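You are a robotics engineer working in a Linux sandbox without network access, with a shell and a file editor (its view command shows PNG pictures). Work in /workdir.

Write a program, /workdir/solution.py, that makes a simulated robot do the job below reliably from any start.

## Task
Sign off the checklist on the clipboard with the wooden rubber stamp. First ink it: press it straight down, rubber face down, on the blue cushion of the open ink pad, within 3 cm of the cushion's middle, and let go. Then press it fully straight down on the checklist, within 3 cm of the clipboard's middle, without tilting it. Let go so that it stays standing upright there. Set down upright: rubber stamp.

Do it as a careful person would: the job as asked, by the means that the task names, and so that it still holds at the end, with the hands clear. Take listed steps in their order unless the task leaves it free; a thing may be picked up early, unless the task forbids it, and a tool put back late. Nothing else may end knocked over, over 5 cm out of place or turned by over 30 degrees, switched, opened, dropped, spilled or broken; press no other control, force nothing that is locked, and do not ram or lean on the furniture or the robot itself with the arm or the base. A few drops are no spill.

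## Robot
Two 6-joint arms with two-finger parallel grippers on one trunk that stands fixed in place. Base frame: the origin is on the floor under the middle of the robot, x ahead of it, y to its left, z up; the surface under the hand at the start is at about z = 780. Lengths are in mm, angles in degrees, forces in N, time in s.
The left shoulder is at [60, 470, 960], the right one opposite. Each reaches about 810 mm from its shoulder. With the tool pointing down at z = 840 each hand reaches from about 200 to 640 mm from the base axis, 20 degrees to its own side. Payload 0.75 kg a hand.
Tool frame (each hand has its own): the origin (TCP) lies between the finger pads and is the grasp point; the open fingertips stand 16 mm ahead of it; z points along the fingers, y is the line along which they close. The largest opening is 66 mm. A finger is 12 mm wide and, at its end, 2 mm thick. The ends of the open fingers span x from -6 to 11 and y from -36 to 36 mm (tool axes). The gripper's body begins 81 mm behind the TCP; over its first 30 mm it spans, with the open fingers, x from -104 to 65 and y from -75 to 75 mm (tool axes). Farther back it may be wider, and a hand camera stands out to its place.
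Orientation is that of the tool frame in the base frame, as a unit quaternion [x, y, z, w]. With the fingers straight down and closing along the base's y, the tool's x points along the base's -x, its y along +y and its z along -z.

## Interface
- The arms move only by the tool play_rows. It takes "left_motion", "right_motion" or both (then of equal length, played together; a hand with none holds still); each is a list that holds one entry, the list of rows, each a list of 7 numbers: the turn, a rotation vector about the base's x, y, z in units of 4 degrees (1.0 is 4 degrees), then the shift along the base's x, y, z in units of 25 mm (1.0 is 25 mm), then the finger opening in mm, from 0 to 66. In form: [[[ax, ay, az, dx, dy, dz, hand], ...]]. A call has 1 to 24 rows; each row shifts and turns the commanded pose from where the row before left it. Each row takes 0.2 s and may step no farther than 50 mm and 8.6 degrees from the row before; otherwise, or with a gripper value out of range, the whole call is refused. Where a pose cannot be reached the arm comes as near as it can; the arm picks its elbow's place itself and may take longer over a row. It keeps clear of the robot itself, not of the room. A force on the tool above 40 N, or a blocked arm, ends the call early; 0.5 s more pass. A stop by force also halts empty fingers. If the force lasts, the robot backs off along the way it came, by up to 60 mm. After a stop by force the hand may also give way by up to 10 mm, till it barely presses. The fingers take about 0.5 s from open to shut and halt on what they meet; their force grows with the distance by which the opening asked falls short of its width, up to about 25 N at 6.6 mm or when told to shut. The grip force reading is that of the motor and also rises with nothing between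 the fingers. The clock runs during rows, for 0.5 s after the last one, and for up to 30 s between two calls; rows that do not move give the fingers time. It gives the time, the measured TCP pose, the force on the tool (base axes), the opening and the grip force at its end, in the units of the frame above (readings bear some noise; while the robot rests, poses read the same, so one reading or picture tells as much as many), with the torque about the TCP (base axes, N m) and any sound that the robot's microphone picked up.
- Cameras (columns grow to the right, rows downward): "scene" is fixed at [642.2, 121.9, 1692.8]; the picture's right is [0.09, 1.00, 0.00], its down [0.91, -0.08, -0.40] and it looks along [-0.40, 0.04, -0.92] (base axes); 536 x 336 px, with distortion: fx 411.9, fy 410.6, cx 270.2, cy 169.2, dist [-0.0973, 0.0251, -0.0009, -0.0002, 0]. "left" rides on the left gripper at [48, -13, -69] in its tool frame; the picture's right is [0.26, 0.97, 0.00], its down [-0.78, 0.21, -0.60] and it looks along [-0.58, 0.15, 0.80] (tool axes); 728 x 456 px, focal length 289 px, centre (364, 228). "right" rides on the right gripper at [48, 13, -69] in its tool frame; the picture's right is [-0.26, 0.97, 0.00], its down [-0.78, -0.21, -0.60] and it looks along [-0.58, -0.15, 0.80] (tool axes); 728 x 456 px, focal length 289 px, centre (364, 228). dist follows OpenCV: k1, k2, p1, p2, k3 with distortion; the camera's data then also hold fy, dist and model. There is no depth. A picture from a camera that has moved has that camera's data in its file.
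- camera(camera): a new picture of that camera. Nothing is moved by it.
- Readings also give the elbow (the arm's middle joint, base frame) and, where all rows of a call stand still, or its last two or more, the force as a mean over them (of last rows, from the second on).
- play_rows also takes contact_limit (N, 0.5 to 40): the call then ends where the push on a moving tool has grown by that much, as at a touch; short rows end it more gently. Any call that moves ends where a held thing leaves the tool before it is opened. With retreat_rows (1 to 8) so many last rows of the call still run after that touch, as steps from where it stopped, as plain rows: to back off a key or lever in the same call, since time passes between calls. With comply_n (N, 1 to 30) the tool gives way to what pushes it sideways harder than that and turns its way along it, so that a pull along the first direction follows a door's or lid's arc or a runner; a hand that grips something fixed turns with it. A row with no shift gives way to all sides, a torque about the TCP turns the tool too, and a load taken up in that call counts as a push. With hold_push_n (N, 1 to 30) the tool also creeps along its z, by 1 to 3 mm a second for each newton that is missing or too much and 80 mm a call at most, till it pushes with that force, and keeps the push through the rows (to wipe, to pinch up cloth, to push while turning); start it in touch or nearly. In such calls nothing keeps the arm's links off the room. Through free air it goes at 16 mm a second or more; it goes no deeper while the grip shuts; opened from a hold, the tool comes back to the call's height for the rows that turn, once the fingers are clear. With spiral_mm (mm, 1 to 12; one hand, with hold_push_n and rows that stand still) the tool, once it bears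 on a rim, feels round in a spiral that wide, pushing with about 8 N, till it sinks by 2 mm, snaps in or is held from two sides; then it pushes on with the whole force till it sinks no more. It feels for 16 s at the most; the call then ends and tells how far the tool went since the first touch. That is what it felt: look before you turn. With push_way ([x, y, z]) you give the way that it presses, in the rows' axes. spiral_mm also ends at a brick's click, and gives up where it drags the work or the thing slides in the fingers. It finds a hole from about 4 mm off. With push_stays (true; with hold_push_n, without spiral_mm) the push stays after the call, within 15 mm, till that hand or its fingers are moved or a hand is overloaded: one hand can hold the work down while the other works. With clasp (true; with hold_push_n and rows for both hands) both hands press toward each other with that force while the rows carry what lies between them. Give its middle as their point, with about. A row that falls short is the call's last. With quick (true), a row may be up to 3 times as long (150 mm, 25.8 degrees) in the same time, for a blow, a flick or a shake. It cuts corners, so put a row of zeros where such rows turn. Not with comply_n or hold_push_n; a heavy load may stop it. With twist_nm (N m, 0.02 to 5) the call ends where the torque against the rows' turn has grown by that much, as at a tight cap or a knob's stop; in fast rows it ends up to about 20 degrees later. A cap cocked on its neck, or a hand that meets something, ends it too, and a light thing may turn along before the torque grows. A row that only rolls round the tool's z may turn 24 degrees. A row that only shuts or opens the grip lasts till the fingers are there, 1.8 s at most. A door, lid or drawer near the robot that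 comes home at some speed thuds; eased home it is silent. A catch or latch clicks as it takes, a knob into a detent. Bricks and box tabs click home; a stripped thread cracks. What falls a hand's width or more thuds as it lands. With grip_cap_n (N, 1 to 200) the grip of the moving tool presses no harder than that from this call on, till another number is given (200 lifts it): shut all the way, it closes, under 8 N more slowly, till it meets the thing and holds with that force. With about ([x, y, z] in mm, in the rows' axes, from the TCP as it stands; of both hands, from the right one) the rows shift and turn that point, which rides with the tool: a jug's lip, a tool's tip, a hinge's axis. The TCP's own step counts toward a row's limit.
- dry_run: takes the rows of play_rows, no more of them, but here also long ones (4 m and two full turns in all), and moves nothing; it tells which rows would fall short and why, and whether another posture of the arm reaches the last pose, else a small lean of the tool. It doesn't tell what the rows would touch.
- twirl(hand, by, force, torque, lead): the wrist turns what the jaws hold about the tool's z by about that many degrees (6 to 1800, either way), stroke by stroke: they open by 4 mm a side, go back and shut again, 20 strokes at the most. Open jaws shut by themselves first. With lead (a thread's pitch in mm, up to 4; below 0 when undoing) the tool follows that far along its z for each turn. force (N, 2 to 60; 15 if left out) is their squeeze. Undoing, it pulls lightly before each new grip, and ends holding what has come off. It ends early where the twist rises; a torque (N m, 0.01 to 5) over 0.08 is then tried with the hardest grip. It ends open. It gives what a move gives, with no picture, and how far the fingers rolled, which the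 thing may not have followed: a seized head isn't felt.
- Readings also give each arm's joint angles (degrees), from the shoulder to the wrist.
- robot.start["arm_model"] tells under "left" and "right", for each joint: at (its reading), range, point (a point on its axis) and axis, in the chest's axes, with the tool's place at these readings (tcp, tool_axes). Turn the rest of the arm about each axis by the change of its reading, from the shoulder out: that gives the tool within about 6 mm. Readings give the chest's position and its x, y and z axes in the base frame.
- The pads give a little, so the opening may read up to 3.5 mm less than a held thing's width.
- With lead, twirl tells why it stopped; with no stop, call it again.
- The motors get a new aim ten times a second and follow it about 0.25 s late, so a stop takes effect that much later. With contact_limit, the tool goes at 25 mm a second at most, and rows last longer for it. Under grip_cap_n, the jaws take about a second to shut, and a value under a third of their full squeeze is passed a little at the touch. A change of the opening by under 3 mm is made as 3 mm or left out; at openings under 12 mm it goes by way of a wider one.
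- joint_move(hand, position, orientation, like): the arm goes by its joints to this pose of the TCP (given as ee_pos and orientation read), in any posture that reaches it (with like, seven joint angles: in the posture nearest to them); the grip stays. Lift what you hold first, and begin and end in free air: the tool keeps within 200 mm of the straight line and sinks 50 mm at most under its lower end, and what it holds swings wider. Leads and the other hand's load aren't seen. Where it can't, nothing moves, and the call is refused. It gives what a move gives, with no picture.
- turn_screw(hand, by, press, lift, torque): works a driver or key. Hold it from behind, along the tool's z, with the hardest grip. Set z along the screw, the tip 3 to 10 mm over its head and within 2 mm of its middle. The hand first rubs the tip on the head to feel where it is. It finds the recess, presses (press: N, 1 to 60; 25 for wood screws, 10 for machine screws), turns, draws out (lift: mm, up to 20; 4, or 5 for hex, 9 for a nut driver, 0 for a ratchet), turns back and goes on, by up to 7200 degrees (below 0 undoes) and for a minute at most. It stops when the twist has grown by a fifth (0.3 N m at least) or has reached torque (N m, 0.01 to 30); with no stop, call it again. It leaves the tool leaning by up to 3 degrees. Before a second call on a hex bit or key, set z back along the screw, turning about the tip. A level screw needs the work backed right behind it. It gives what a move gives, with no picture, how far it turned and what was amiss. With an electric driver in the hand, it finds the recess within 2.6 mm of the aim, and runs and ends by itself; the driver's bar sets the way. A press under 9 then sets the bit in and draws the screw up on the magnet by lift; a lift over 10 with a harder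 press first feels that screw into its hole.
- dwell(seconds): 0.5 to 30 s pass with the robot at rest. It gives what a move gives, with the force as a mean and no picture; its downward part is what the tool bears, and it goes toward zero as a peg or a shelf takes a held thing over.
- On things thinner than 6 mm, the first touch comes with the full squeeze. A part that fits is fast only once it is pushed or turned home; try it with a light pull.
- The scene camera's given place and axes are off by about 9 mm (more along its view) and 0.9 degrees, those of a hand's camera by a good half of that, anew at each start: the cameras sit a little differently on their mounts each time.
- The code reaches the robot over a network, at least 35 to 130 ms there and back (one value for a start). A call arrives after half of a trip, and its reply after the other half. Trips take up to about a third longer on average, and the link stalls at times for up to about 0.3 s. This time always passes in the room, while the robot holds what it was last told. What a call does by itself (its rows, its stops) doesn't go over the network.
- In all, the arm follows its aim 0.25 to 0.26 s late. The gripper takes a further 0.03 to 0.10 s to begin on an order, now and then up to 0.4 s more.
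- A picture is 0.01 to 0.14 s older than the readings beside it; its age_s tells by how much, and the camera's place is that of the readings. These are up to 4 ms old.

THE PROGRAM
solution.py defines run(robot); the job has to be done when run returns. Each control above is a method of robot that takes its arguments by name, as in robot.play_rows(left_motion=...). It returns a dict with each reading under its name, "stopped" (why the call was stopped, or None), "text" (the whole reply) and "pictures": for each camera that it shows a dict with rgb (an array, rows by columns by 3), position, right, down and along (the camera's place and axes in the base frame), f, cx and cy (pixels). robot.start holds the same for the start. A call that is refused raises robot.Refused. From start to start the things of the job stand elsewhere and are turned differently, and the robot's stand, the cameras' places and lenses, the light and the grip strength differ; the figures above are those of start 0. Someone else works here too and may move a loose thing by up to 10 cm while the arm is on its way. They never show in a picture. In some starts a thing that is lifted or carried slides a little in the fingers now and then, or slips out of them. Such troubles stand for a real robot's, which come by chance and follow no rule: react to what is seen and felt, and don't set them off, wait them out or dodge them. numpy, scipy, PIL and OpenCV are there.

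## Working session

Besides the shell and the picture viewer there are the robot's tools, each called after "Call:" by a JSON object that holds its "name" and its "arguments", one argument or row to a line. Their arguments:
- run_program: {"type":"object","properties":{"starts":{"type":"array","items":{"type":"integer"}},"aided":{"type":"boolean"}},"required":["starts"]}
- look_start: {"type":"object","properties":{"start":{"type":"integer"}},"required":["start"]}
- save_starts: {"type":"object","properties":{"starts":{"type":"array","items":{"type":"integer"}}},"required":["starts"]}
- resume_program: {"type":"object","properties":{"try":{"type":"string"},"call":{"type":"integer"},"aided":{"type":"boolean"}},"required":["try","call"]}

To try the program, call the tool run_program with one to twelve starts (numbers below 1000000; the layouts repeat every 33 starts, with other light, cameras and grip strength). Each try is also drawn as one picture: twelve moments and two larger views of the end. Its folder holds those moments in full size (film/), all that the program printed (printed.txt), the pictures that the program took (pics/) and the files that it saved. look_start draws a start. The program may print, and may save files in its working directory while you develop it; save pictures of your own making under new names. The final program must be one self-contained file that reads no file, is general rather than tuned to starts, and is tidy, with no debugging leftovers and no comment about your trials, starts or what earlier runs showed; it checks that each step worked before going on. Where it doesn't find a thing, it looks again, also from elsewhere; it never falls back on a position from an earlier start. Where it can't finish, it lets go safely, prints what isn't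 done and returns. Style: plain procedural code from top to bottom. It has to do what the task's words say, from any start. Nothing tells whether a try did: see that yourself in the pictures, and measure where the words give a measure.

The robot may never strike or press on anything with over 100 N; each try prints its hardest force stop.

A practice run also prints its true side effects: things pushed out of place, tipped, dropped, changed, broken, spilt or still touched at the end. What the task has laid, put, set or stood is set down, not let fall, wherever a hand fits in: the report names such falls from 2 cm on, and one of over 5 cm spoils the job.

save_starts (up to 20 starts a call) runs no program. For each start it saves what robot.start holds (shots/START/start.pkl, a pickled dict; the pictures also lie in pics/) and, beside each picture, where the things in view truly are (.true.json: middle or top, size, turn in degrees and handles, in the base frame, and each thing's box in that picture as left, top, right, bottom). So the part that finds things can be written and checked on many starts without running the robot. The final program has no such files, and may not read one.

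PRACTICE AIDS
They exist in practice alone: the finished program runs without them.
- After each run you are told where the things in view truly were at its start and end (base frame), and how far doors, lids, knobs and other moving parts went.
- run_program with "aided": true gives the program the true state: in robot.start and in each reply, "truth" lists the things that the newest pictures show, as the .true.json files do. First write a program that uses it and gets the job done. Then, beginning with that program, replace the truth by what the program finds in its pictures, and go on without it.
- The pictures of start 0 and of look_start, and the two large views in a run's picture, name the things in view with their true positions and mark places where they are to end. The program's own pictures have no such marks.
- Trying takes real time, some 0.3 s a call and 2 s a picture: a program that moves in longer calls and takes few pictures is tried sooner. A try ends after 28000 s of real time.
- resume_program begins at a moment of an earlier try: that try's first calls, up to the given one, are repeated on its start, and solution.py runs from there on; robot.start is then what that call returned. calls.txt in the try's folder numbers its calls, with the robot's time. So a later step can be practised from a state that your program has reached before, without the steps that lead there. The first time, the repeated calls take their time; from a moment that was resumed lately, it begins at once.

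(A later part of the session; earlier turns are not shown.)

View /workdir/m.png

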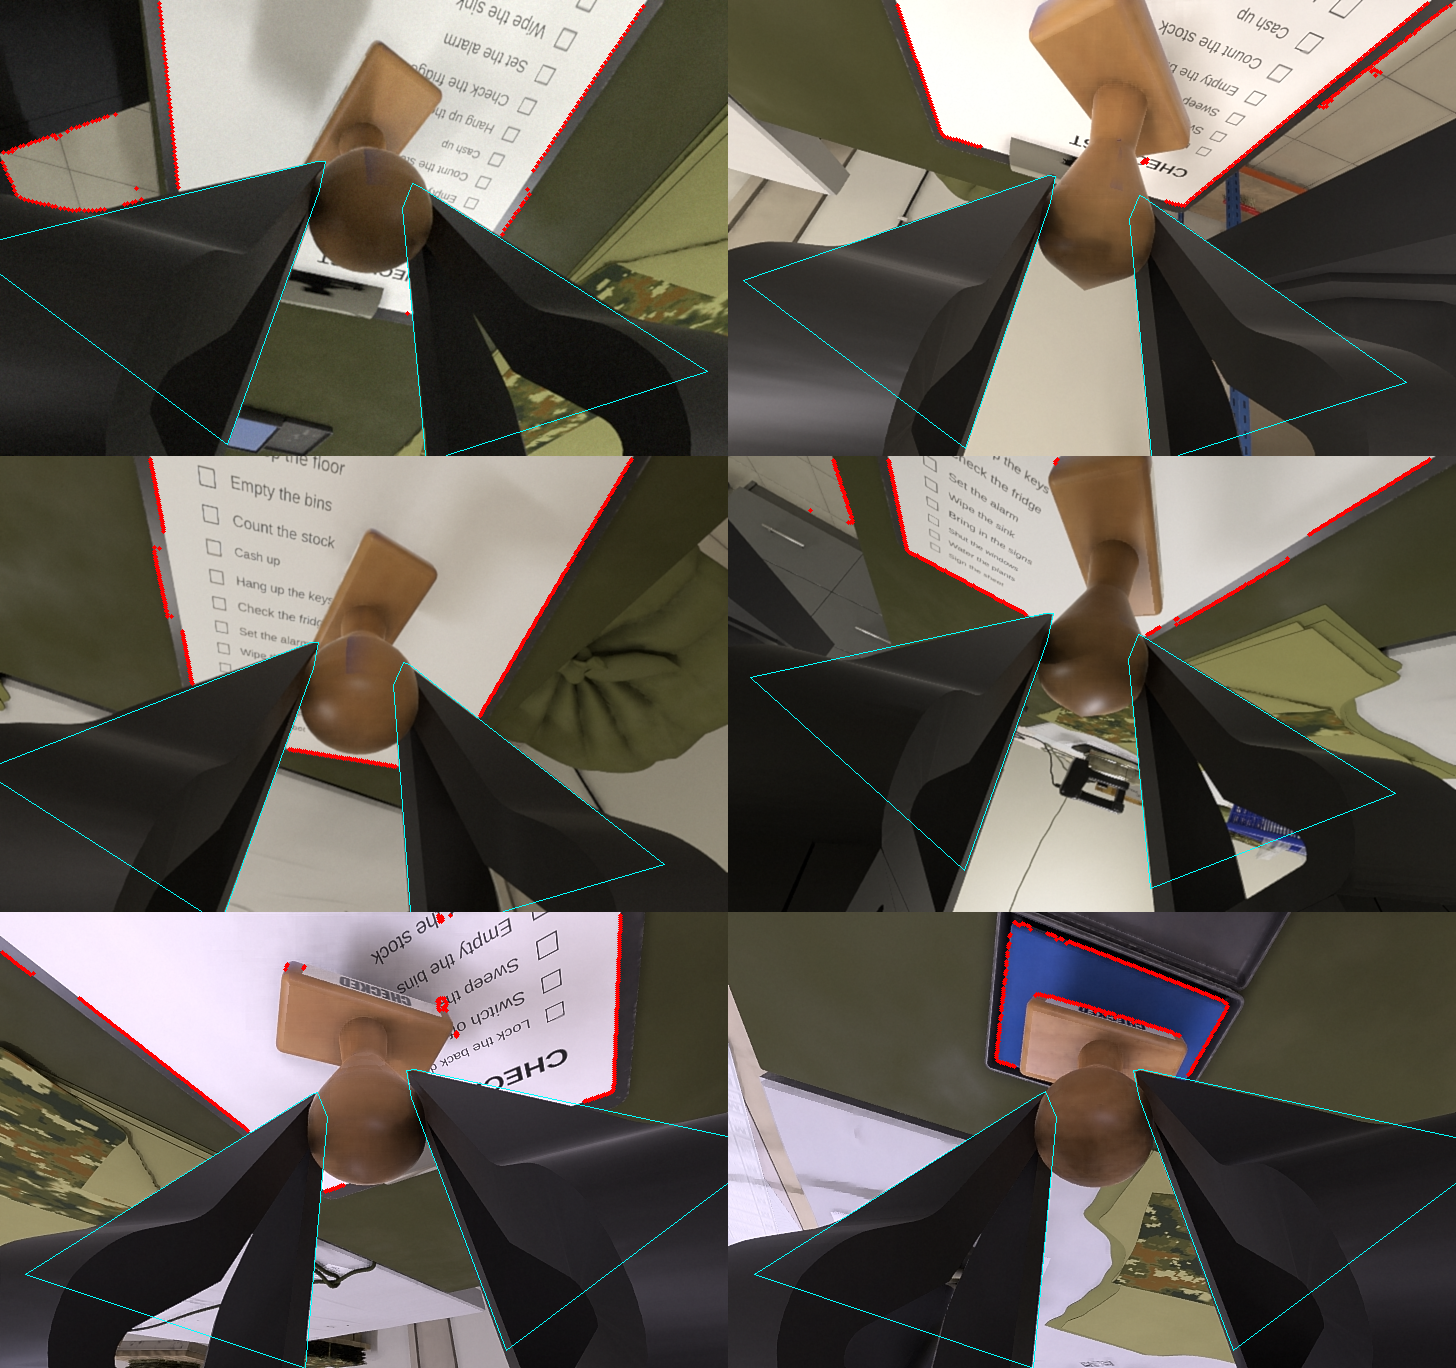

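```bash
cd /workdir && cat src/a_head.py src/b_vision.py
```

```text
"""Ink the rubber stamp on its pad, then press it on the checklist and leave it standing.

Things are found by fitting their known shapes to their outlines in the pictures:
roughly with the scene camera, then closely with the camera of the working hand.
A pose is a pair (position in mm, Rotation) in the base frame.
"""
import cv2
import numpy as np
from scipy.spatial.transform import Rotation as Rot

HANDS = ("left", "right")
UP = np.array([0.0, 0.0, 1.0])

# The work surface, and the flat targets on it: length, width, height of the top.
TABLE_Z = 780.0
WORK_X, WORK_Y = (200.0, 680.0), (-680.0, 680.0)
TARGETS = {"cushion": (100.0, 62.4, 794.0), "checklist": (298.0, 212.0, 784.0)}
PAPER_SHIFT = 6.4  # from the clipboard's middle to the paper's, away from the clip
CLIP = np.array([[x, y, z] for x in (105, 175) for y in (-70, 70) for z in (0, 16)])  # with a margin

# The stamp, from the middle of its rubber face: the wooden block and the turned handle.
BLOCK_HALF, BLOCK_Z, BLOCK_ROUNDING = (31.1, 15.1), (6.5, 17.6), 2.7
NECK = [(17, 8.6), (29, 7.8), (34, 6.7)]  # height, radius
BULB = [(34, 6.6), (57, 15.6), (61, 15.9), (65, 15.6), (69, 14.4), (73, 10.5), (78, 0.2)]
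KNOB = np.array([0.0, 0.0, 61.0])

# Corners of a finger's end in the tool frame, with y counted from its gripping face.
FINGER = np.array([[7.5, 2.2, 16.0], [7.9, -0.1, 16.0], [-1.9, -0.1, 16.0],
                   [-24.0, 6.0, -45.0], [20.2, 27.5, -45.0]])

# The arms. Beyond MAX_SPAN from shoulder to wrist the joints' friction swamps the force reading.
SHOULDER = {"left": np.array([60.0, 470.0, 960.0]), "right": np.array([60.0, -470.0, 960.0])}
UPPER_ARM, FOREARM, HAND_LENGTH, MAX_SPAN = 306.0, 300.0, 200.0, 580.0
GRIPPER_BODY = np.array([[x, y, -81.0] for x in (-104, 65) for y in (-75, 75)])
PLATFORM_X, PLATFORM_Z = 230.0, 850.0
GRIP_POINT = np.array([2.0, 0.0, 2.0])
OPEN, SHUT = 66.0, 0.0
PARK = {"left": np.array([280.0, 640.0, 1060.0]), "right": np.array([280.0, -640.0, 1060.0])}
SEARCH_SPOTS = [(300.0, 480.0), (300.0, 280.0), (280.0, 80.0), (400.0, 200.0), (420.0, 420.0)]
CLEAR_Z = 930.0  # at this height an empty hand passes over everything on the table

# Errors to be reckoned with in what a camera shows: mm in height, degrees of tilt.
SCENE_SLACK, HAND_SLACK = (8.0, 1.0), (10.0, 4.0)
INDEPENDENT_RAYS = 60  # neighbouring points of an outline share their errors

CARRY_LIFT = 45.0  # of the rubber face over the table
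PRESS_N = 12.0
ACCEPTED = {"cushion": 22.0, "checklist": 24.0}  # mm from the middle
MAX_TILT = 50
FRICTION_N = 6.0


# ---------------------------------------------------------------- poses and shapes

def turn(axis, degrees):
    return Rot.from_euler(axis, degrees, degrees=True)


def place(pose, points):
    return pose[1].apply(points) + pose[0]


def compose(first, second):
    return place(first, second[0]), first[1] * second[1]


def relative(frame, pose):
    """A pose as seen from another."""
    return frame[1].inv().apply(pose[0] - frame[0]), frame[1].inv() * pose[1]


def lean(pose):
    """Degrees between a pose's z axis and the vertical."""
    return np.degrees(np.arccos(np.clip(pose[1].apply(UP)[2], -1, 1)))


def heading(pose):
    x = pose[1].apply([1.0, 0.0, 0.0])
    return np.degrees(np.arctan2(x[1], x[0]))


def wrap(degrees, period=360.0):
    return (degrees + period / 2) % period - period / 2


def stamp_shape():
    """The stamp's wood as convex parts, each given by its corner points."""
    signs = 2 * np.indices((2, 2, 2)).reshape(3, -1).T - 1
    core = np.array([*BLOCK_HALF, (BLOCK_Z[1] - BLOCK_Z[0]) / 2]) - BLOCK_ROUNDING
    rounding = BLOCK_ROUNDING * np.vstack([np.eye(3), (1 - np.eye(3)) / np.sqrt(2)])
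    block = np.vstack([signs * (core + bulge) for bulge in rounding]) + UP * np.mean(BLOCK_Z)
    around = np.linspace(0, 2 * np.pi, 28, endpoint=False)
    turned = [np.vstack([np.c_[r * np.cos(around), r * np.sin(around), np.full(28, z)] for z, r in part])
              for part in (NECK, BULB)]
    return [block, *turned]


def target_shape(name):
    """The blue of the cushion, or the paper from the clipboard's middle with x toward the clip."""
    length, width, _ = TARGETS[name]
    corners = np.array([[1, 1, 0], [-1, 1, 0], [-1, -1, 0], [1, -1, 0]]) * [length / 2, width / 2, 0]
    return [corners - [PAPER_SHIFT * (name == "checklist"), 0, 0]]


def finger_shape(opening):
    return [(FINGER + [0, opening / 2, 0]) * [1, side, 1] for side in (1, -1)]


# ---------------------------------------------------------------- pictures

def make_view(picture, last_green=(70.0, 68.0, 42.0)):
    """A picture's geometry, and its pixels sorted by colour relative to the table's green."""
    rgb = cv2.GaussianBlur(picture["rgb"].astype(np.float32), (0, 0), 0.8) + 1
    r, g, b = cv2.split(rgb)
    olive = (g > 1.3 * b) & (np.abs(r / g - 1.04) < 0.15) & (g > 35) & (g < 125)
    green = np.median(rgb[olive], axis=0) if olive.mean() > 0.03 else np.array(last_green)
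    red = r - g * green[0] / green[1]
    yellow = (1 - b / g) / (1 - green[2] / green[1])

    def past_half(level):
        return level > 0.5 * cv2.dilate(level, np.ones((5, 5)))

    wood = (red > 0.11 * g) & (red > 7) & (yellow > 0.5) & past_half(red)
    f = picture["f"]
    return {
        "eye": np.array(picture["position"], float),
        "axes": np.array([picture["right"], picture["down"], picture["along"]], float),
        "lens": np.array([[f, 0, picture["cx"]], [0, picture.get("fy", f), picture["cy"]], [0, 0, 1]]),
        "dist": np.array(picture.get("dist", np.zeros(5)), float),
        "green": green,
        "contrast": np.linalg.norm(np.dstack([cv2.Sobel(rgb, -1, 1, 0), cv2.Sobel(rgb, -1, 0, 1)]), axis=2),
        "table": (np.abs(red) < 0.07 * g) & (yellow > 0.65) & (g < 1.5 * green[1]),
        "dark": (np.abs(g - b) < 0.45 * (green[1] - green[2])) & (rgb.max(axis=2) < 1.15 * green[1]),
        "rim": (g < 1.6 * green[1]) & (b < 1.4 * r),
        "stamp": wood,
        "lit wood": wood & (r > 1.25 * green[0]),
        "cushion": (b > 1.4 * r) & (b > 1.15 * g) & (b - r > 20) & past_half(b - r),
        "checklist": (g > 1.9 * green[1]) & (yellow < 0.6) & (b < 1.3 * r) & past_half(g) & ~wood,
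        "covers": [],
    }


def rays(view, pixels):
    flat = cv2.undistortPoints(np.array(pixels, float).reshape(-1, 1, 2), view["lens"], view["dist"])
    way = np.c_[flat[:, 0], np.ones(len(flat))] @ view["axes"]
    return way / np.linalg.norm(way, axis=1, keepdims=True)


def sample(view, mask, points):
    """The mask's values where the points appear; 0 for points outside the picture."""
    seen = (points - view["eye"]) @ view["axes"].T
    ahead = seen[:, 2] > 0.5 * np.linalg.norm(seen, axis=1)
    seen[~ahead] = UP
    if view["dist"].any():
        pixels = cv2.projectPoints(seen, np.zeros(3), np.zeros(3), view["lens"], view["dist"])[0][:, 0]
    else:
        pixels = (seen / seen[:, 2:]) @ view["lens"][:2].T
    u, v = np.round(pixels).astype(int).T
    inside = ahead & (u >= 0) & (v >= 0) & (u < mask.shape[1]) & (v < mask.shape[0])
    return np.where(inside, mask[v * inside, u * inside], 0)


def on_plane(view, way, height):
    """Where rays meet a level plane; far away for those that never do."""
    return view["eye"] + way * ((height - view["eye"][2]) / np.minimum(way[:, 2], -1e-3))[:, None]


def in_work_area(points):
    x, y = np.atleast_2d(points)[:, :2].T
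    return (x > WORK_X[0]) & (x < WORK_X[1]) & (y > WORK_Y[0]) & (y < WORK_Y[1])


def grown(mask, pixels):
    return cv2.dilate(mask.astype(np.uint8), np.ones((2 * pixels + 1,) * 2)) > 0


def wood_patches(view):
    """Contours of the wood-coloured patches, freed of offshoots much thinner than the stamp's neck."""
    radius = int(3 * view["lens"][0, 0] / max(view["eye"][2] - TABLE_Z, 150))
    disc = cv2.getStructuringElement(cv2.MORPH_ELLIPSE, (2 * radius + 1,) * 2)
    return blobs(cv2.morphologyEx(view["stamp"].astype(np.uint8), cv2.MORPH_OPEN, disc), 30)


def blobs(mask, least):
    """Outer contours of the mask's patches that hold at least so many pixels."""
    contours = cv2.findContours(mask.astype(np.uint8), cv2.RETR_EXTERNAL, cv2.CHAIN_APPROX_NONE)[0]
    return [c[:, 0] for c in contours if cv2.contourArea(c) >= least]


def miss(view, parts, way):
    """By how many pixels rays pass outside the outline of convex parts (below 0: inside)."""
    nearest = np.full(len(way), np.inf)
    for corners in parts:
        corners = corners - view["eye"]
        middle = corners.mean(axis=0)
        if len(corners) > 4:
            across = np.cross(middle, [0.6, 0.64, 0.48])
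            flat = corners @ np.c_[across, np.cross(middle, across) / np.linalg.norm(middle)]
            flat = 1000 * flat / (corners @ middle)[:, None]
            corners = corners[cv2.convexHull(flat.astype(np.float32), returnPoints=False)[:, 0]]
        normals = np.cross(corners, np.roll(corners, -1, axis=0))
        normals *= (-np.sign(normals @ middle) / (np.linalg.norm(normals, axis=1) + 1e-9))[:, None]
        nearest = np.minimum(nearest, (way @ normals.T).max(axis=1))
    return nearest * view["lens"][0, 0]


def on_edge(view, contour):
    """A contour's pixels, each moved across it to where the colour changes fastest."""
    along = np.roll(contour, -2, axis=0) - np.roll(contour, 2, axis=0)
    outward = along[:, ::-1] * [-1, 1] / (np.linalg.norm(along, axis=1, keepdims=True) + 1e-6)
    probes = (contour[:, None] + np.arange(-1, 2.3, 0.2)[:, None] * outward[:, None]).astype(np.float32)
    contrast = cv2.remap(view["contrast"], probes, None, cv2.INTER_CUBIC)
    return probes[np.arange(len(contour)), contrast.argmax(axis=1)]


def outline(view, contours, hidden=None, most=300):
    """Rays along contours, but not at the picture's border, at the fingers or where hidden."""
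    usable = np.pad(np.ones_like(view["table"])[3:-3, 3:-3], 3)
    if hidden is not None:
        usable &= ~hidden
    pixels = [pixel for c in contours for pixel in on_edge(view, c)[usable[c[:, 1], c[:, 0]]]]
    if not pixels:
        return np.zeros((0, 3))
    way = rays(view, pixels)
    way = way[miss(view, view["covers"], way) > 3]
    return way[::len(way) // most + 1]


def fit(view, shape, way, guess, spread, widths, pivot=(0, 0, 0), inside_weight=1.0):
    """Move a shape from a guessed pose till its outline lies on the rays.

    spread says how far the guess may be off (x, y, z in mm; turns about them in degrees).
    widths are the distances in pixels, one a round, beyond which a ray hardly counts.
    Gives the pose and the share of the rays that lie on the outline.
    """
    centre = place(guess, pivot)

    def posed(step):
        rot = Rot.from_rotvec(step[3:], degrees=True) * guess[1]
        return centre + step[:3] - rot.apply(pivot), rot

    def errors(step):
        pose = posed(step)
        return miss(view, [place(pose, part) for part in shape], way)

    step, prior = np.zeros(6), 1 / np.square(spread, dtype=float)
    for width in np.repeat(widths, 3):
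        error = errors(step)
        slope = np.column_stack([(errors(step + 0.02 * e) - error) / 0.02 for e in np.eye(6)])
        weight = np.where(error > 0, 1, inside_weight) / (width + error ** 2 / width) ** 2
        weight *= INDEPENDENT_RAYS / len(way)
        normal = slope.T @ (slope * weight[:, None]) + np.diag(prior)
        step -= np.linalg.solve(normal, slope.T @ (weight * error) + prior * step)
    tolerance = 0.7 + 0.4 * view["lens"][0, 0] / np.linalg.norm(centre - view["eye"])
    return posed(step), np.mean(np.abs(errors(step)) < tolerance)


def shows(view, colour, shape, pose):
    """The share of a shape's uncovered place in the picture that has a colour."""
    mix = np.random.default_rng(0)
    inner = [mix.dirichlet(np.full(len(part), 4.0 / len(part)), 150) @ part for part in shape]
    points = place(pose, np.vstack(inner))
    way = points - view["eye"]
    points = points[miss(view, view["covers"], way / np.linalg.norm(way, axis=1, keepdims=True)) > 0]
    seen = sample(view, np.ones_like(view[colour]), points) if len(points) else np.zeros(1)
    return sample(view, view[colour], points).sum() / seen.sum() if seen.any() else 0.0


# ---------------------------------------------------------------- finding things

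def target_patches(view, name, near=None):
    """Contours of a target's colour on the table, or only of those near a point."""
    length, width, height = TARGETS[name]
    kept = []
    for contour in blobs(view[name], 40):
        points = on_plane(view, rays(view, contour), height)
        if near is None:
            belongs = in_work_area(points)
        else:
            belongs = np.linalg.norm((points - near)[:, :2], axis=1) < np.hypot(length, width) / 2 + 40
        if belongs.mean() > 0.6:
            kept.append(contour)
    return kept


def track_target(view, name, guess, spread):
    """Fit the cushion or the checklist near a guess. Gives its pose and the fit's share, or None."""
    shape = target_shape(name)
    hidden = grown(view["stamp"], 4) | ~grown(view["rim"], 3)
    way = outline(view, target_patches(view, name, guess[0]), hidden)
    if name == "checklist":
        way = way[miss(view, [place(guess, CLIP)], way) > 0]
    if len(way) < 30:
        return None
    pose, share = fit(view, shape, way, guess, spread, (30, 15, 8, 4, 2, 1.5), inside_weight=0.3)
    plausible = (np.all(np.abs(pose[0] - guess[0]) < 4 * np.array(spread[:3]))
                 and lean(relative(guess, pose)) < 3 * spread[3])
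    return (pose, share) if share > 0.5 and plausible and shows(view, "table", shape, pose) < 0.05 else None


def find_target(view, name, slack):
    """The pose of the cushion or the checklist, or None. slack: the view's error (mm, degrees)."""
    length, width, height = TARGETS[name]
    contours = target_patches(view, name)
    if not contours:
        return None
    patches = cv2.drawContours(np.zeros(view[name].shape, np.uint8), contours, -1, 1, -1)

    # Slide the rectangle over a top view: onto its own colour, and off the bare table.
    cell = 5.0
    x, y = np.meshgrid(np.arange(WORK_X[0] - 100, WORK_X[1] + 100, cell),
                       np.arange(WORK_Y[0] - 100, WORK_Y[1] + 100, cell))
    grid = np.c_[x.ravel(), y.ravel(), np.full(x.size, height)]
    evidence = sample(view, patches - view["table"].astype(np.float32), grid).reshape(x.shape)
    half = int(np.hypot(length, width) / 2 / cell) + 1
    u, v = np.meshgrid(*[np.arange(-half, half + 1) * cell] * 2)
    found = []
    for yaw in np.arange(0, 180, 5):
        cos, sin = np.cos(np.radians(yaw)), np.sin(np.radians(yaw))
        kernel = (np.abs(u * cos + v * sin) < length / 2) & (np.abs(v * cos - u * sin) < width / 2)
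        score = cv2.filter2D(evidence.astype(np.float32), -1, kernel.astype(np.float32)).ravel()
        found.append((score.max(), yaw, grid[score.argmax()]))
    _, yaw, middle = max(found, key=lambda entry: entry[0])
    spread = (60, 60, slack[0], slack[1], slack[1], 30)
    fits = [track_target(view, name, (middle, turn("z", yaw + quarter)), spread)
            for quarter in ((0, 90, 180, 270) if name == "checklist" else (0, 90))]

    # The board reaches farther beyond the paper at the clip's end.
    beyond = [[length / 2 + 5, y, 0] for y in range(-90, 91, 10)]
    return max(filter(None, fits), default=(None,),
               key=lambda f: f[1] - 0.1 * sample(view, view["table"], place(f[0], beyond)).mean())[0]


def resting_poses():
    """The ways in which the stamp can stand or lie, each with the height of its face's middle."""
    ways = [(turn("z", yaw), 0.0) for yaw in range(0, 180, 45)]
    ways += [(turn("z", yaw) * turn("x", 90), 15.5) for yaw in range(0, 360, 45)]
    ways += [(turn("z", yaw) * turn("y", 106), 30.0) for yaw in range(0, 360, 45)]
    return ways


def find_stamp(view, slack, floor=TABLE_Z):
    """The pose of the stamp where it stands or lies at about a height, or None."""
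    shape, middle = stamp_shape(), np.array([0.0, 0.0, 35.0])
    best, best_share = None, 0.5
    for contour in wood_patches(view):
        moments = cv2.moments(contour)
        sight = rays(view, [[moments["m10"] / moments["m00"], moments["m01"] / moments["m00"]]])
        spot = on_plane(view, sight, floor + 35)[0]
        area = moments["m00"] * (np.linalg.norm(spot - view["eye"]) / view["lens"][0, 0]) ** 2
        left, top, wide, high = cv2.boundingRect(contour)
        lit = view["lit wood"][top:top + high, left:left + wide].sum() / moments["m00"]
        way = outline(view, [contour])
        if not (in_work_area(spot)[0] and 900 < area < 12000 and lit > 0.2 and len(way) > 25):
            continue
        for rest, foot in resting_poses():
            offset = rest.apply(middle)
            guess = (on_plane(view, sight, floor + foot + offset[2])[0] - offset, rest)
            if lean(guess) > 45 and best_share > 0.7 and lean(best) < 45:
                break
            pose, share = fit(view, shape, way, guess, (30, 30, slack[0], slack[1], slack[1], 30),
                              (12, 6, 3, 1.5), middle)
            if (share > best_share and abs(pose[0][2] - guess[0][2]) < 4 * slack[0]
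                    and shows(view, "stamp", shape, pose) > 0.75):
                best, best_share = pose, share
    return best
```

```bash
cd /workdir && cat src/c_arm.py src/d_job.py src/z_dev.py mk.sh tr.sh
```

```text
# ---------------------------------------------------------------- the arms

def tool_rot(bearing, tilt):
    """Fingers down, then leaned by tilt toward the bearing; the camera is on the underside."""
    return turn("z", bearing) * turn("y", 180 - tilt)


def strain(hand, pose):
    """How awkward a tool pose is for an arm: 0 is easy, infinite is not to be used."""
    position, axes = pose[0], pose[1].as_matrix()
    wrist = position - HAND_LENGTH * axes[:, 2] - SHOULDER[hand]
    span = np.linalg.norm(wrist)
    if not 230 < span < MAX_SPAN:
        return np.inf
    out = np.array([wrist[0], wrist[1], 0.0]) / np.hypot(wrist[0], wrist[1])
    side = np.array([-out[1], out[0], 0.0])
    rise = np.arcsin(wrist[2] / span) + np.arccos(
        (UPPER_ARM ** 2 + span ** 2 - FOREARM ** 2) / (2 * UPPER_ARM * span))
    forearm = (wrist - UPPER_ARM * (np.cos(rise) * out + np.sin(rise) * UP)) / FOREARM
    hinge = np.cross(forearm, axes[:, 2])
    bend = np.degrees(np.arccos(np.clip(forearm @ axes[:, 2], -1, 1)))
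    twist = abs(np.degrees(np.arctan2(np.cross(side, hinge) @ forearm, side @ hinge)))
    roll = abs(np.degrees(np.arctan2(np.cross(hinge, axes[:, 1]) @ axes[:, 2], hinge @ axes[:, 1])))
    body = position + GRIPPER_BODY @ axes.T
    floor = np.where(body[:, 0] < PLATFORM_X, PLATFORM_Z, TABLE_Z) + 22
    if not 20 < bend < 112 or twist > 115 or roll > 155 or np.any(body[:, 2] < floor):
        return np.inf
    return max(span - 520, 0) ** 2 / 90 + max(40 - bend, 0) + max(roll - 60, 0) / 8 + twist / 15


def route(hand, start, goal, steps):
    """Poses on the straight way from start to goal, turning the way that the wrist can."""
    def outward(position):
        x, y, _ = position - SHOULDER[hand]
        return np.degrees(np.arctan2(y, x))

    def split(pose):
        closing = pose[1].apply([0.0, 1.0, 0.0])
        bearing = np.degrees(np.arctan2(-closing[0], closing[1]))
        return wrap(bearing - outward(pose[0])), turn("z", -bearing) * pose[1]

    (swing0, rest0), (swing1, rest1) = split(start), split(goal)
    change = (rest1 * rest0.inv()).as_rotvec()
    poses = []
    for part in np.linspace(0, 1, steps + 1):
        position = start[0] + part * (goal[0] - start[0])
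        bearing = outward(position) + swing0 + part * (swing1 - swing0)
        poses.append((position, turn("z", bearing) * Rot.from_rotvec(part * change) * rest0))
    return poses


def degrees_apart(first, second):
    return np.degrees((first[1] * second[1].inv()).magnitude())


def shifted(pose, by):
    return pose[0] + by, pose[1]


def tool_pose(bot, hand):
    return np.array(bot["read"][hand + "_ee_pos"]), Rot.from_quat(bot["read"][hand + "_orientation"])


def play(bot, hand, poses):
    """Move the arm's aim by the steps between poses. False if the robot stopped the move."""
    rows = [[*((b[1] * a[1].inv()).as_rotvec(degrees=True) / 4).tolist(),
             *((b[0] - a[0]) / 25).tolist(), bot["opening"][hand]] for a, b in zip(poses, poses[1:])]
    for first in range(0, len(rows), 24):
        bot["read"] = bot["robot"].play_rows(**{hand + "_motion": [rows[first:first + 24]]})
        if bot["read"]["stopped"]:
            return False
    return True


def holds_stamp(bot, hand):
    return 24 < bot["read"][hand + "_opening"] < 36


def move(bot, hand, goal, within=8.0, pace=30.0):
    """Go to a pose, adding what the soft joints fall short. True if the tool got near it."""
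    stops = 0
    for _ in range(7):
        start = tool_pose(bot, hand)
        coarse = route(hand, start, goal, 12)
        steps = max(np.linalg.norm(goal[0] - start[0]) / pace,
                    12 * max(map(degrees_apart, coarse, coarse[1:])) / (pace / 5))
        stops += not play(bot, hand, route(hand, start, goal, int(steps) + 1))
        if stops > 1 or (bot["opening"][hand] == SHUT and not holds_stamp(bot, hand)):
            return False
        now = tool_pose(bot, hand)
        if np.linalg.norm(goal[0] - now[0]) < within and degrees_apart(goal, now) < 1 + within / 3:
            return True
    return np.linalg.norm(goal[0] - now[0]) < within + 8


def set_fingers(bot, hand, opening):
    bot["opening"][hand] = opening
    play(bot, hand, [tool_pose(bot, hand)] * 3)


def rise_to(bot, hand, height):
    pose = tool_pose(bot, hand)
    if pose[0][2] < height - 10:
        move(bot, hand, shifted(pose, UP * (height - pose[0][2])), within=15, pace=20)


def park(bot, hand):
    """Take an arm up and aside, out of the scene camera's sight of the table."""
    if np.linalg.norm(tool_pose(bot, hand)[0] - PARK[hand]) > 30:
        rise_to(bot, hand, CLEAR_Z)
        move(bot, hand, (PARK[hand], tool_rot(0, 0)), within=20, pace=35)


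# ---------------------------------------------------------------- looking

def look(bot, camera):
    """A new view. For a hand's camera it also holds the tool's pose and the fingers' shape."""
    view = make_view(bot["robot"].camera(camera=camera)["pictures"][camera], bot["green"][camera])
    bot["green"][camera] = view["green"]
    if camera in HANDS:
        mount = bot["mount"][camera]
        rot = Rot.from_matrix(view["axes"].T @ mount["axes"])
        view["tool"] = (view["eye"] - rot.apply(mount["given"]), rot)
        view["eye"] = view["eye"] + rot.apply(mount["error"])
        view["covers"] = [place(view["tool"], part)
                          for part in finger_shape(bot["read"][camera + "_opening"])]
    return view


def mount_error(view):
    """How far a hand's camera sits from where the view has it, from the fingers' outlines."""
    points, outward = [], []
    for finger in view["covers"][:2]:
        for a, b, length in ((0, 4, 0.3), (1, 2, 1.0), (2, 3, 0.5)):
            normal = np.cross(finger[a] - view["eye"], finger[b] - view["eye"])
            normal *= np.sign(normal @ (finger[a] - finger.mean(axis=0))) / np.linalg.norm(normal)
            points += list(finger[a] + np.linspace(0, length, 16)[:, None] * (finger[b] - finger[a]))
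            outward += [normal] * 16
    error = np.zeros(3)
    lattice = (np.indices((17, 17, 17)).reshape(3, -1).T - 8) * [1, 1, 2] @ view["axes"]
    for step, band in ((1.6, 1.5), (0.4, 0.8), (0.1, 0.7)):
        errors = error + step * lattice
        moved = np.array(points) - errors[:, None]
        dark = cv2.GaussianBlur(view["dark"].astype(np.float32), (0, 0), 1.5 * band)
        inside, outside = (sample(view, dark, (moved + side * band * np.array(outward)).reshape(-1, 3))
                           for side in (-1, 1))
        contrast = (inside - outside).reshape(len(errors), 6, 16).mean(axis=2)
        best = contrast.sum(axis=1).argmax()
        error = errors[best]
    clear = contrast[best].min() > 0.25 and contrast[best].mean() > 0.7
    return view["tool"][1].inv().apply(error) if clear else None


def calibrate(bot, hand):
    """Measure once where a hand's camera sits; the background changes from look to look."""
    mount = bot["mount"][hand]
    for sideways in (0, 50, -50, 100):
        if mount["known"]:
            break
        if sideways:
            rise_to(bot, hand, CLEAR_Z)
            inward = -np.sign(SHOULDER[hand][1])
            move(bot, hand, (np.array([300, inward * (sideways - 200), 1000]), tool_rot(0, 0)), within=20)
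        error = mount_error(look(bot, hand))
        if error is not None:
            mount.update(error=error, known=True)
    return mount["known"]


def find(view, name, slack, floor):
    return find_stamp(view, slack, floor) if name == "stamp" else find_target(view, name, slack)


def survey(bot, names, floor):
    """Park both arms and find the named things; the hands search for what stays unseen."""
    for hand in HANDS:
        park(bot, hand)
    view = look(bot, "scene")
    found = {name: find(view, name, SCENE_SLACK, floor) for name in names}
    for hand in HANDS:
        for x, y in SEARCH_SPOTS:
            missing = [name for name in names if found[name] is None]
            if not missing:
                break
            move(bot, hand, (np.array([x, y * np.sign(SHOULDER[hand][1]), 1040]), tool_rot(0, 0)), within=20)
            closer = look(bot, hand)
            found.update({name: find(closer, name, HAND_SLACK, floor) for name in missing})
        park(bot, hand)
    return found, view


# ---------------------------------------------------------------- planning

def grip_pose(stamp, rot):
    """Where a tool of this orientation takes the knob, with its tips off the table."""
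    position = place(stamp, KNOB) - rot.apply(GRIP_POINT)
    if lean(stamp) > 45:
        position = position - 7 * rot.apply(UP)
    return position, rot


def viewing_pose(grip):
    return place(grip, [30.0, 0.0, -90.0]), grip[1]


def settled(stamp):
    """The stamp's pose without the tilt and the height error that a camera's view adds."""
    if lean(stamp) < 20:
        return np.array([*stamp[0][:2], TABLE_Z + 7]), turn("z", heading(stamp))
    return stamp


def plan_transfer(stamp, spot, yaw=None, leeway=0.0):
    """The easiest hand and grip for standing the stamp on a spot, or None if there is none.

    yaw is the wanted heading of the block there; leeway says how far short of the spot
    it may stand when the reach is long.
    """
    stamp, best = settled(stamp), None
    yaws = np.arange(0, 360, 15) if yaw is None else yaw + np.array([0, 180, -12, 12, 168, 192])
    for hand in HANDS:
        way = (spot - SHOULDER[hand]) * [1, 1, 0]
        short = -way / np.linalg.norm(way) * np.clip(np.linalg.norm(way) - 690, 0, leeway)
        for tilt in range(0, MAX_TILT + 1, 5):
            if best is not None and best["cost"] < tilt:
                break
            for bearing in range(0, 360, 15):
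                hold = tool_rot(bearing, tilt)
                grip = grip_pose(stamp, stamp[1] * hold)
                cost = tilt + strain(hand, grip)
                if (not np.isfinite(cost) or abs(grip[1].apply([0, 1, 0])[2]) > 0.2
                        or not np.isfinite(strain(hand, viewing_pose(grip)))):
                    continue
                for end_yaw in yaws:
                    end = grip_pose((spot + short, turn("z", end_yaw)), turn("z", end_yaw) * hold)
                    total = cost + strain(hand, end) + degrees_apart(grip, end) / 20
                    total += 0 if yaw is None else abs(wrap(end_yaw - yaw, 180)) / 2
                    if not np.isfinite(total) or (best is not None and total >= best["cost"]):
                        continue
                    carried = route(hand, shifted(grip, 35 * UP), shifted(end, 35 * UP), 8)
                    if all(np.isfinite(strain(hand, pose)) for pose in carried):
                        best = {"cost": total, "hand": hand, "grip": grip, "short": short,
                                "rot": turn("z", end_yaw), "tilt": tilt}
    return best


def free_spot(view):
    """The patch of bare table that both arms reach most easily, or None."""
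    cell = 5.0
    x, y = np.meshgrid(np.arange(*WORK_X, cell), np.arange(*WORK_Y, cell))
    grid = np.c_[x.ravel(), y.ravel(), np.full(x.size, TABLE_Z)]
    bare = sample(view, view["table"], grid).reshape(x.shape).astype(np.uint8)
    bare = cv2.medianBlur(bare, 3)
    room = cell * cv2.distanceTransform(np.pad(bare, 1), cv2.DIST_L2, 5)[1:-1, 1:-1].ravel()
    reach = np.max([np.linalg.norm(grid - SHOULDER[hand], axis=1) for hand in HANDS], axis=0)
    best = np.argmin(np.where(room > 50, reach - 1.5 * np.minimum(room, 70), np.inf))
    return grid[best] if room[best] > 50 else None


# ---------------------------------------------------------------- handling the stamp

def track_stamp(view, guess, spread):
    """The stamp's pose when it is known to be near a guess, or None."""
    shape = stamp_shape()
    parts = [place(guess, part) for part in shape]
    contours = [c for c in wood_patches(view) if np.median(miss(view, parts, rays(view, c))) < 15]
    way = outline(view, contours)
    if len(way) < 60:
        return None
    pose, share = fit(view, shape, way, guess, spread, (12, 6, 3, 1.5), KNOB)
    return pose if share > 0.4 and shows(view, "stamp", shape, pose) > 0.7 else None


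def pick_up(bot, plan):
    """Steer the fingers round the knob and shut them. Gives the stamp's pose then, or None."""
    hand, rot = plan["hand"], plan["grip"][1]
    viewpoint = viewing_pose(plan["grip"])
    rise_to(bot, hand, CLEAR_Z)
    move(bot, hand, shifted(viewpoint, UP * max(CLEAR_Z + 20 - viewpoint[0][2], 0)), within=20, pace=35)
    if not calibrate(bot, hand):
        return None
    move(bot, hand, viewpoint, within=12)
    stamp = find_stamp(look(bot, hand), HAND_SLACK, TABLE_Z + 7)
    if stamp is None or np.linalg.norm(place(stamp, KNOB) - plan["grip"][0]) > 55:
        return None
    for back in (45, 0, 0, 0, 0):
        grip = grip_pose(stamp, rot)
        if not move(bot, hand, shifted(grip, -back * rot.apply(UP)), within=5 if back else 1.5, pace=12):
            return None
        view = look(bot, hand)
        stamp = track_stamp(view, stamp, (6, 6, 6, 3, 3, 5))
        if stamp is None:
            return None
        off = np.abs(relative(view["tool"], grip_pose(stamp, rot))[0])
        if np.all(off < [2.0, 2.5, 4.0]):
            break
    if np.any(off > [4.0, 6.0, 7.0]):
        return None
    set_fingers(bot, hand, SHUT)
    if not holds_stamp(bot, hand):
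        return None
    bot["held"] = relative(view["tool"], stamp)
    return stamp if look_holding(bot, hand) else None


def look_holding(bot, hand):
    """A view in which the held stamp is measured anew, as it may slide; None if it is not there."""
    view = look(bot, hand)
    stamp = track_stamp(view, compose(view["tool"], bot["held"]), (4, 2, 6, 6, 6, 6))
    if stamp is None:
        return None
    bot["held"] = relative(view["tool"], stamp)
    view["covers"] += [place(stamp, part) for part in stamp_shape()]
    return view


def tool_for(bot, stamp):
    """The tool pose that puts the held stamp at a pose."""
    return compose(stamp, relative(bot["held"], (np.zeros(3), Rot.identity())))


def line_up(bot, plan, name, surface):
    """Bring the rubber face square and close over its place. Gives the gap left, or None."""
    hand = plan["hand"]
    yaw = heading((None, surface[1].inv() * plan["rot"]))
    for gap in (CARRY_LIFT - 10, 20, 20, 20, 20, 20):
        spot = (surface[0] + plan["short"], surface[1] * turn("z", yaw))
        goal = tool_for(bot, shifted(spot, gap * surface[1].apply(UP)))
        if not move(bot, hand, goal, within=2.5 if gap == 20 else 8, pace=18):
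            return None
        view = look_holding(bot, hand)
        if view is None:
            return None
        if name in TARGETS:
            seen = track_target(view, name, surface, (6, 6, 4, 1, 1, 2))
            if seen is None:
                return None
            surface = seen[0]
        spot = (surface[0] + plan["short"], surface[1] * turn("z", yaw))
        there = relative(spot, compose(view["tool"], bot["held"]))
        if np.hypot(*there[0][:2]) < 4 and lean(there) < 2 and gap == 20:
            break
    return there[0][2] if np.hypot(*there[0][:2]) < 9 and lean(there) < 5 else None


def press_down(bot, hand, gap, force):
    """Lower the stamp straight down till it bears with a force, then take that force off."""
    top = tool_pose(bot, hand)[0][2]
    anchor, free_air, loading = tool_pose(bot, hand), FRICTION_N, []
    for _ in range(40):
        now = tool_pose(bot, hand)
        aim = (np.array([*(anchor[0][:2] + now[0][:2]) / 2, now[0][2] - 4]), anchor[1])
        if not play(bot, hand, [now, aim]) or not holds_stamp(bot, hand):
            return False
        after, push = tool_pose(bot, hand), bot["read"][hand + "_force"][2]
        sunk, depth = now[0][2] - after[0][2], top - after[0][2]
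        if sunk > 2.8 and depth < gap:
            free_air = push
        if push < free_air + 2 or depth < gap - 10:
            loading = []
        else:
            loading.append((aim, now))
        if loading and (push > free_air + force or depth > gap + 16):
            break
    pressed = bool(loading) and push > free_air + force / 2
    play(bot, hand, [after] * 3)
    globals().get("DEBUG", lambda *a: 0)(bot, hand)
    back = [after]
    for aim, now in reversed(loading):
        back.append((back[-1][0] + now[0] - aim[0], now[1] * aim[1].inv() * back[-1][1]))
    return play(bot, hand, back) and pressed and holds_stamp(bot, hand)


def let_go(bot, hand):
    """Open the fingers and lift them straight off the knob."""
    set_fingers(bot, hand, OPEN)
    pose = tool_pose(bot, hand)
    move(bot, hand, shifted(pose, 50 * UP), within=12, pace=10)


def stands_on(stamp, target, name):
    """Whether the stamp stands upright near the target's middle."""
    there = relative(target, stamp)
    return bool(np.hypot(*there[0][:2]) < ACCEPTED[name] and lean(there) < 10)


def transfer(bot, plan, name, surface):
    """Carry the stamp to a surface and press it down. True if it was pressed and let go there."""
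    hand = plan["hand"]
    if name in TARGETS:
        seen = inspect(bot, plan, name, surface)
        if seen is None or np.linalg.norm((seen[0] - surface[0])[:2]) > 55:
            return False
        surface = seen
    stamp = pick_up(bot, plan)
    if stamp is None:
        let_go(bot, hand)
        return False
    if name not in TARGETS:
        surface = shifted(surface, (place(stamp, KNOB) - plan["grip"][0]) * [1, 1, 0])
    lifted = shifted(tool_pose(bot, hand), (CARRY_LIFT - 7) * UP)
    gap = None
    if move(bot, hand, lifted, within=8, pace=10):
        gap = line_up(bot, plan, name, surface)
    pressed = gap is not None and press_down(bot, hand, gap, PRESS_N if name in TARGETS else 3.0)
    if not pressed and holds_stamp(bot, hand):
        move(bot, hand, lifted, pace=18)
        press_down(bot, hand, CARRY_LIFT - 7, 3.0)
    let_go(bot, hand)
    return pressed


def stamp_on(bot, name):
    """Press the stamp on a target and leave it standing there. True once that is seen."""
    pressed = False
    for _ in range(4):
        found, view = survey(bot, ("stamp", name), TARGETS[name][2] if pressed else TABLE_Z + 7)
        stamp, target = found["stamp"], found[name]
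        if stamp is None or target is None:
            print("Cannot find the", "stamp." if stamp is None else name + ".")
            return False
        if pressed and stands_on(stamp, target, name):
            return True
        surface = (np.array([*target[0][:2], TARGETS[name][2]]), turn("z", heading(target)))
        if name == "cushion":
            plan = plan_transfer(stamp, surface[0], yaw=heading(target))
        else:
            plan = plan_transfer(stamp, surface[0], leeway=12.0)
        pressed = plan is not None and transfer(bot, plan, name, surface)
        if plan is None:
            spot = free_spot(view)
            plan = None if spot is None else plan_transfer(stamp, spot)
            if plan is None:
                print("No arm can take the stamp toward the", name + ".")
                return False
            transfer(bot, plan, "table", (spot, Rot.identity()))
    return False


def run(robot):
    bot = {"robot": robot, "read": robot.start, "opening": dict.fromkeys(HANDS, OPEN),
           "green": {}, "mount": {}}
    for camera, picture in robot.start["pictures"].items():
        view = make_view(picture)
        bot["green"][camera] = view["green"]
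        if camera in HANDS:
            position, rot = tool_pose(bot, camera)
            bot["mount"][camera] = {"given": rot.inv().apply(view["eye"] - position),
                                    "axes": rot.inv().apply(view["axes"]),
                                    "error": np.zeros(3), "known": False}
    if not stamp_on(bot, "cushion"):
        print("Not done: the stamp is not inked, and the checklist is not stamped.")
    elif not stamp_on(bot, "checklist"):
        print("Not done: the stamp is inked, but does not stand pressed on the checklist.")
    else:
        print("Done: the stamp was inked and stands on the checklist.")
    for hand in HANDS:
        park(bot, hand)


# ---- development tracing
import pickle as _pk
_T = open("trace.txt", "w"); _PICS = []; _BOT = {}
def _p(*a): print(f"{_BOT['b']['read']['clock']:6.1f}" if _BOT else '', *a, file=_T, flush=True)
def _f(p): return 'None' if p is None else f"{np.round(p[0],1).tolist()} z{np.round(np.degrees(p[1].apply(UP)[:2]),1).tolist()} yaw {heading(p):.0f}"
def _wrap(name, show):
    f = globals()[name]
    def g(*a, **k):
        if a and isinstance(a[0], dict) and 'robot' in a[0]: _BOT['b'] = a[0]
        r = f(*a, **k); s = show(r, *a, **k)
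        if s: _p(name, s)
        return r
    globals()[name] = g
def _tr(d):
    t = [x for x in d.get('truth', []) if x['name'] == 'rubber stamp']
    return f"T {t[0]['centre']} {t[0]['yaw']} tilt {t[0]['tilt']}" if t else ''
def DEBUG(bot, hand):
    held = bot['held']; _p('pressed: force', bot['read'][hand + '_force']); look_holding(bot, hand); bot['held'] = held
def _play(r, bot, h, poses):
    d = bot['read']
    print(d['clock'], h, len(poses) - 1, np.round(poses[-1][0] - poses[0][0], 1), d[h + '_ee_pos'], d[h + '_force'], d[h + '_opening'], np.round(np.degrees(tool_pose(bot, h)[1].apply(UP)[:2]), 1), d['stopped'] or '', _tr(d), file=_M, flush=True)
    return None if r else 'STOP ' + str(d['stopped'])
_M = open("moves.txt", "w")
class _R:
    def __init__(s, r): s.r = r; s.start = r.start
    def __getattr__(s, n): return getattr(s.r, n)
    def camera(s, camera):
        r = s.r.camera(camera=camera); b = _BOT['b']
        t = {x['name'] + ('_top' if 'top' in x else ''): x for x in r.get('truth', [])}
        _PICS.append(dict(tag=camera, pic=r['pictures'][camera], truth=t, read={k: v for k, v in b['read'].items() if k not in ('pictures', 'arm_model')}, mount={h: dict(m) for h, m in b['mount'].items()}))
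        st = t.get('rubber stamp')
        _p(f'PIC {len(_PICS)-1} {camera}', f"true stamp {st['centre']} yaw {st['yaw']} tilt {st['tilt']}" if st else '')
        return r
_wrap('park', lambda r, *a: None)
_wrap('play', _play)
_wrap('move', lambda r, bot, h, g, **k: None if r else f'FAILED {np.round(g[0]).tolist()} at {tool_pose(bot, h)[0].tolist()} op {bot["read"][h + "_opening"]}')
_wrap('find_stamp', lambda r, *a, **k: _f(r))
_wrap('find_target', lambda r, v, n, *a, **k: n + ' ' + _f(r))
_wrap('track_target', lambda r, v, n, g, sp: None if sp[0] > 30 else n + ' ' + (f'{_f(r[0])} share {r[1]:.2f}' if r else 'None'))
_wrap('track_stamp', lambda r, v, *a, **k: _f(r) + ('' if r is None else f" knob in tool {relative(v['tool'], (place(r, KNOB), r[1]))[0].round(1).tolist()} {relative(v['tool'], r)[1].apply(UP).__mul__(57.3).round(1)[:2].tolist()}"))
_wrap('mount_error', lambda r, *a: str(None if r is None else r.round(1)))
_wrap('plan_transfer', lambda r, *a, **k: 'None' if r is None else f"{r['hand']} tilt {r['tilt']} cost {r['cost']:.0f} grip {_f(r['grip'])} end yaw {heading((0, r['rot'])):.0f}")
_wrap('free_spot', lambda r, *a: str(r))
_wrap('set_fingers', lambda r, bot, h, o: f"{o} -> {bot['read'][h + '_opening']} at {bot['read'][h + '_ee_pos']}")
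_wrap('press_down', lambda r, bot, h, *a: f"{a} {r} at {bot['read'][h + '_ee_pos']}")
_wrap('line_up', lambda r, *a: str(r))
_wrap('stands_on', lambda r, *a: str(r))
_wrap('transfer', lambda r, b, p, n, *a: f'{n} {r}')
_run = run
def run(robot):
    try: _run(_R(robot))
    finally:
        _pk.dump(_PICS, open('log.pkl', 'wb')); _T.close(); _M.close()
#!/bin/sh
cd /workdir; cat src/a_head.py src/b_vision.py src/c_arm.py src/d_job.py > final.py
if [ "$1" = final ]; then cp final.py solution.py; else cat final.py src/z_dev.py > solution.py; fi
#!/bin/sh
# compact trace: tr.sh run from to
awk -v a=${2:-0} -v b=${3:-9999} '$1>=a && $1<=b' runs/$1/trace.txt | sed -e 's/true stamp //; s/np.float64//; s/\.0,/,/g; s/\.0\]/]/g; s/, /,/g; s/knob in tool/k/; s/_stamp/S/; s/_target//; s/checklist/paper/; s/  */ /g' | awk '/PIC/{printf "%s%s", (NR>1?"\n":""), $0; next} {$1=""; printf " |%s", $0} END{print ""}'
```

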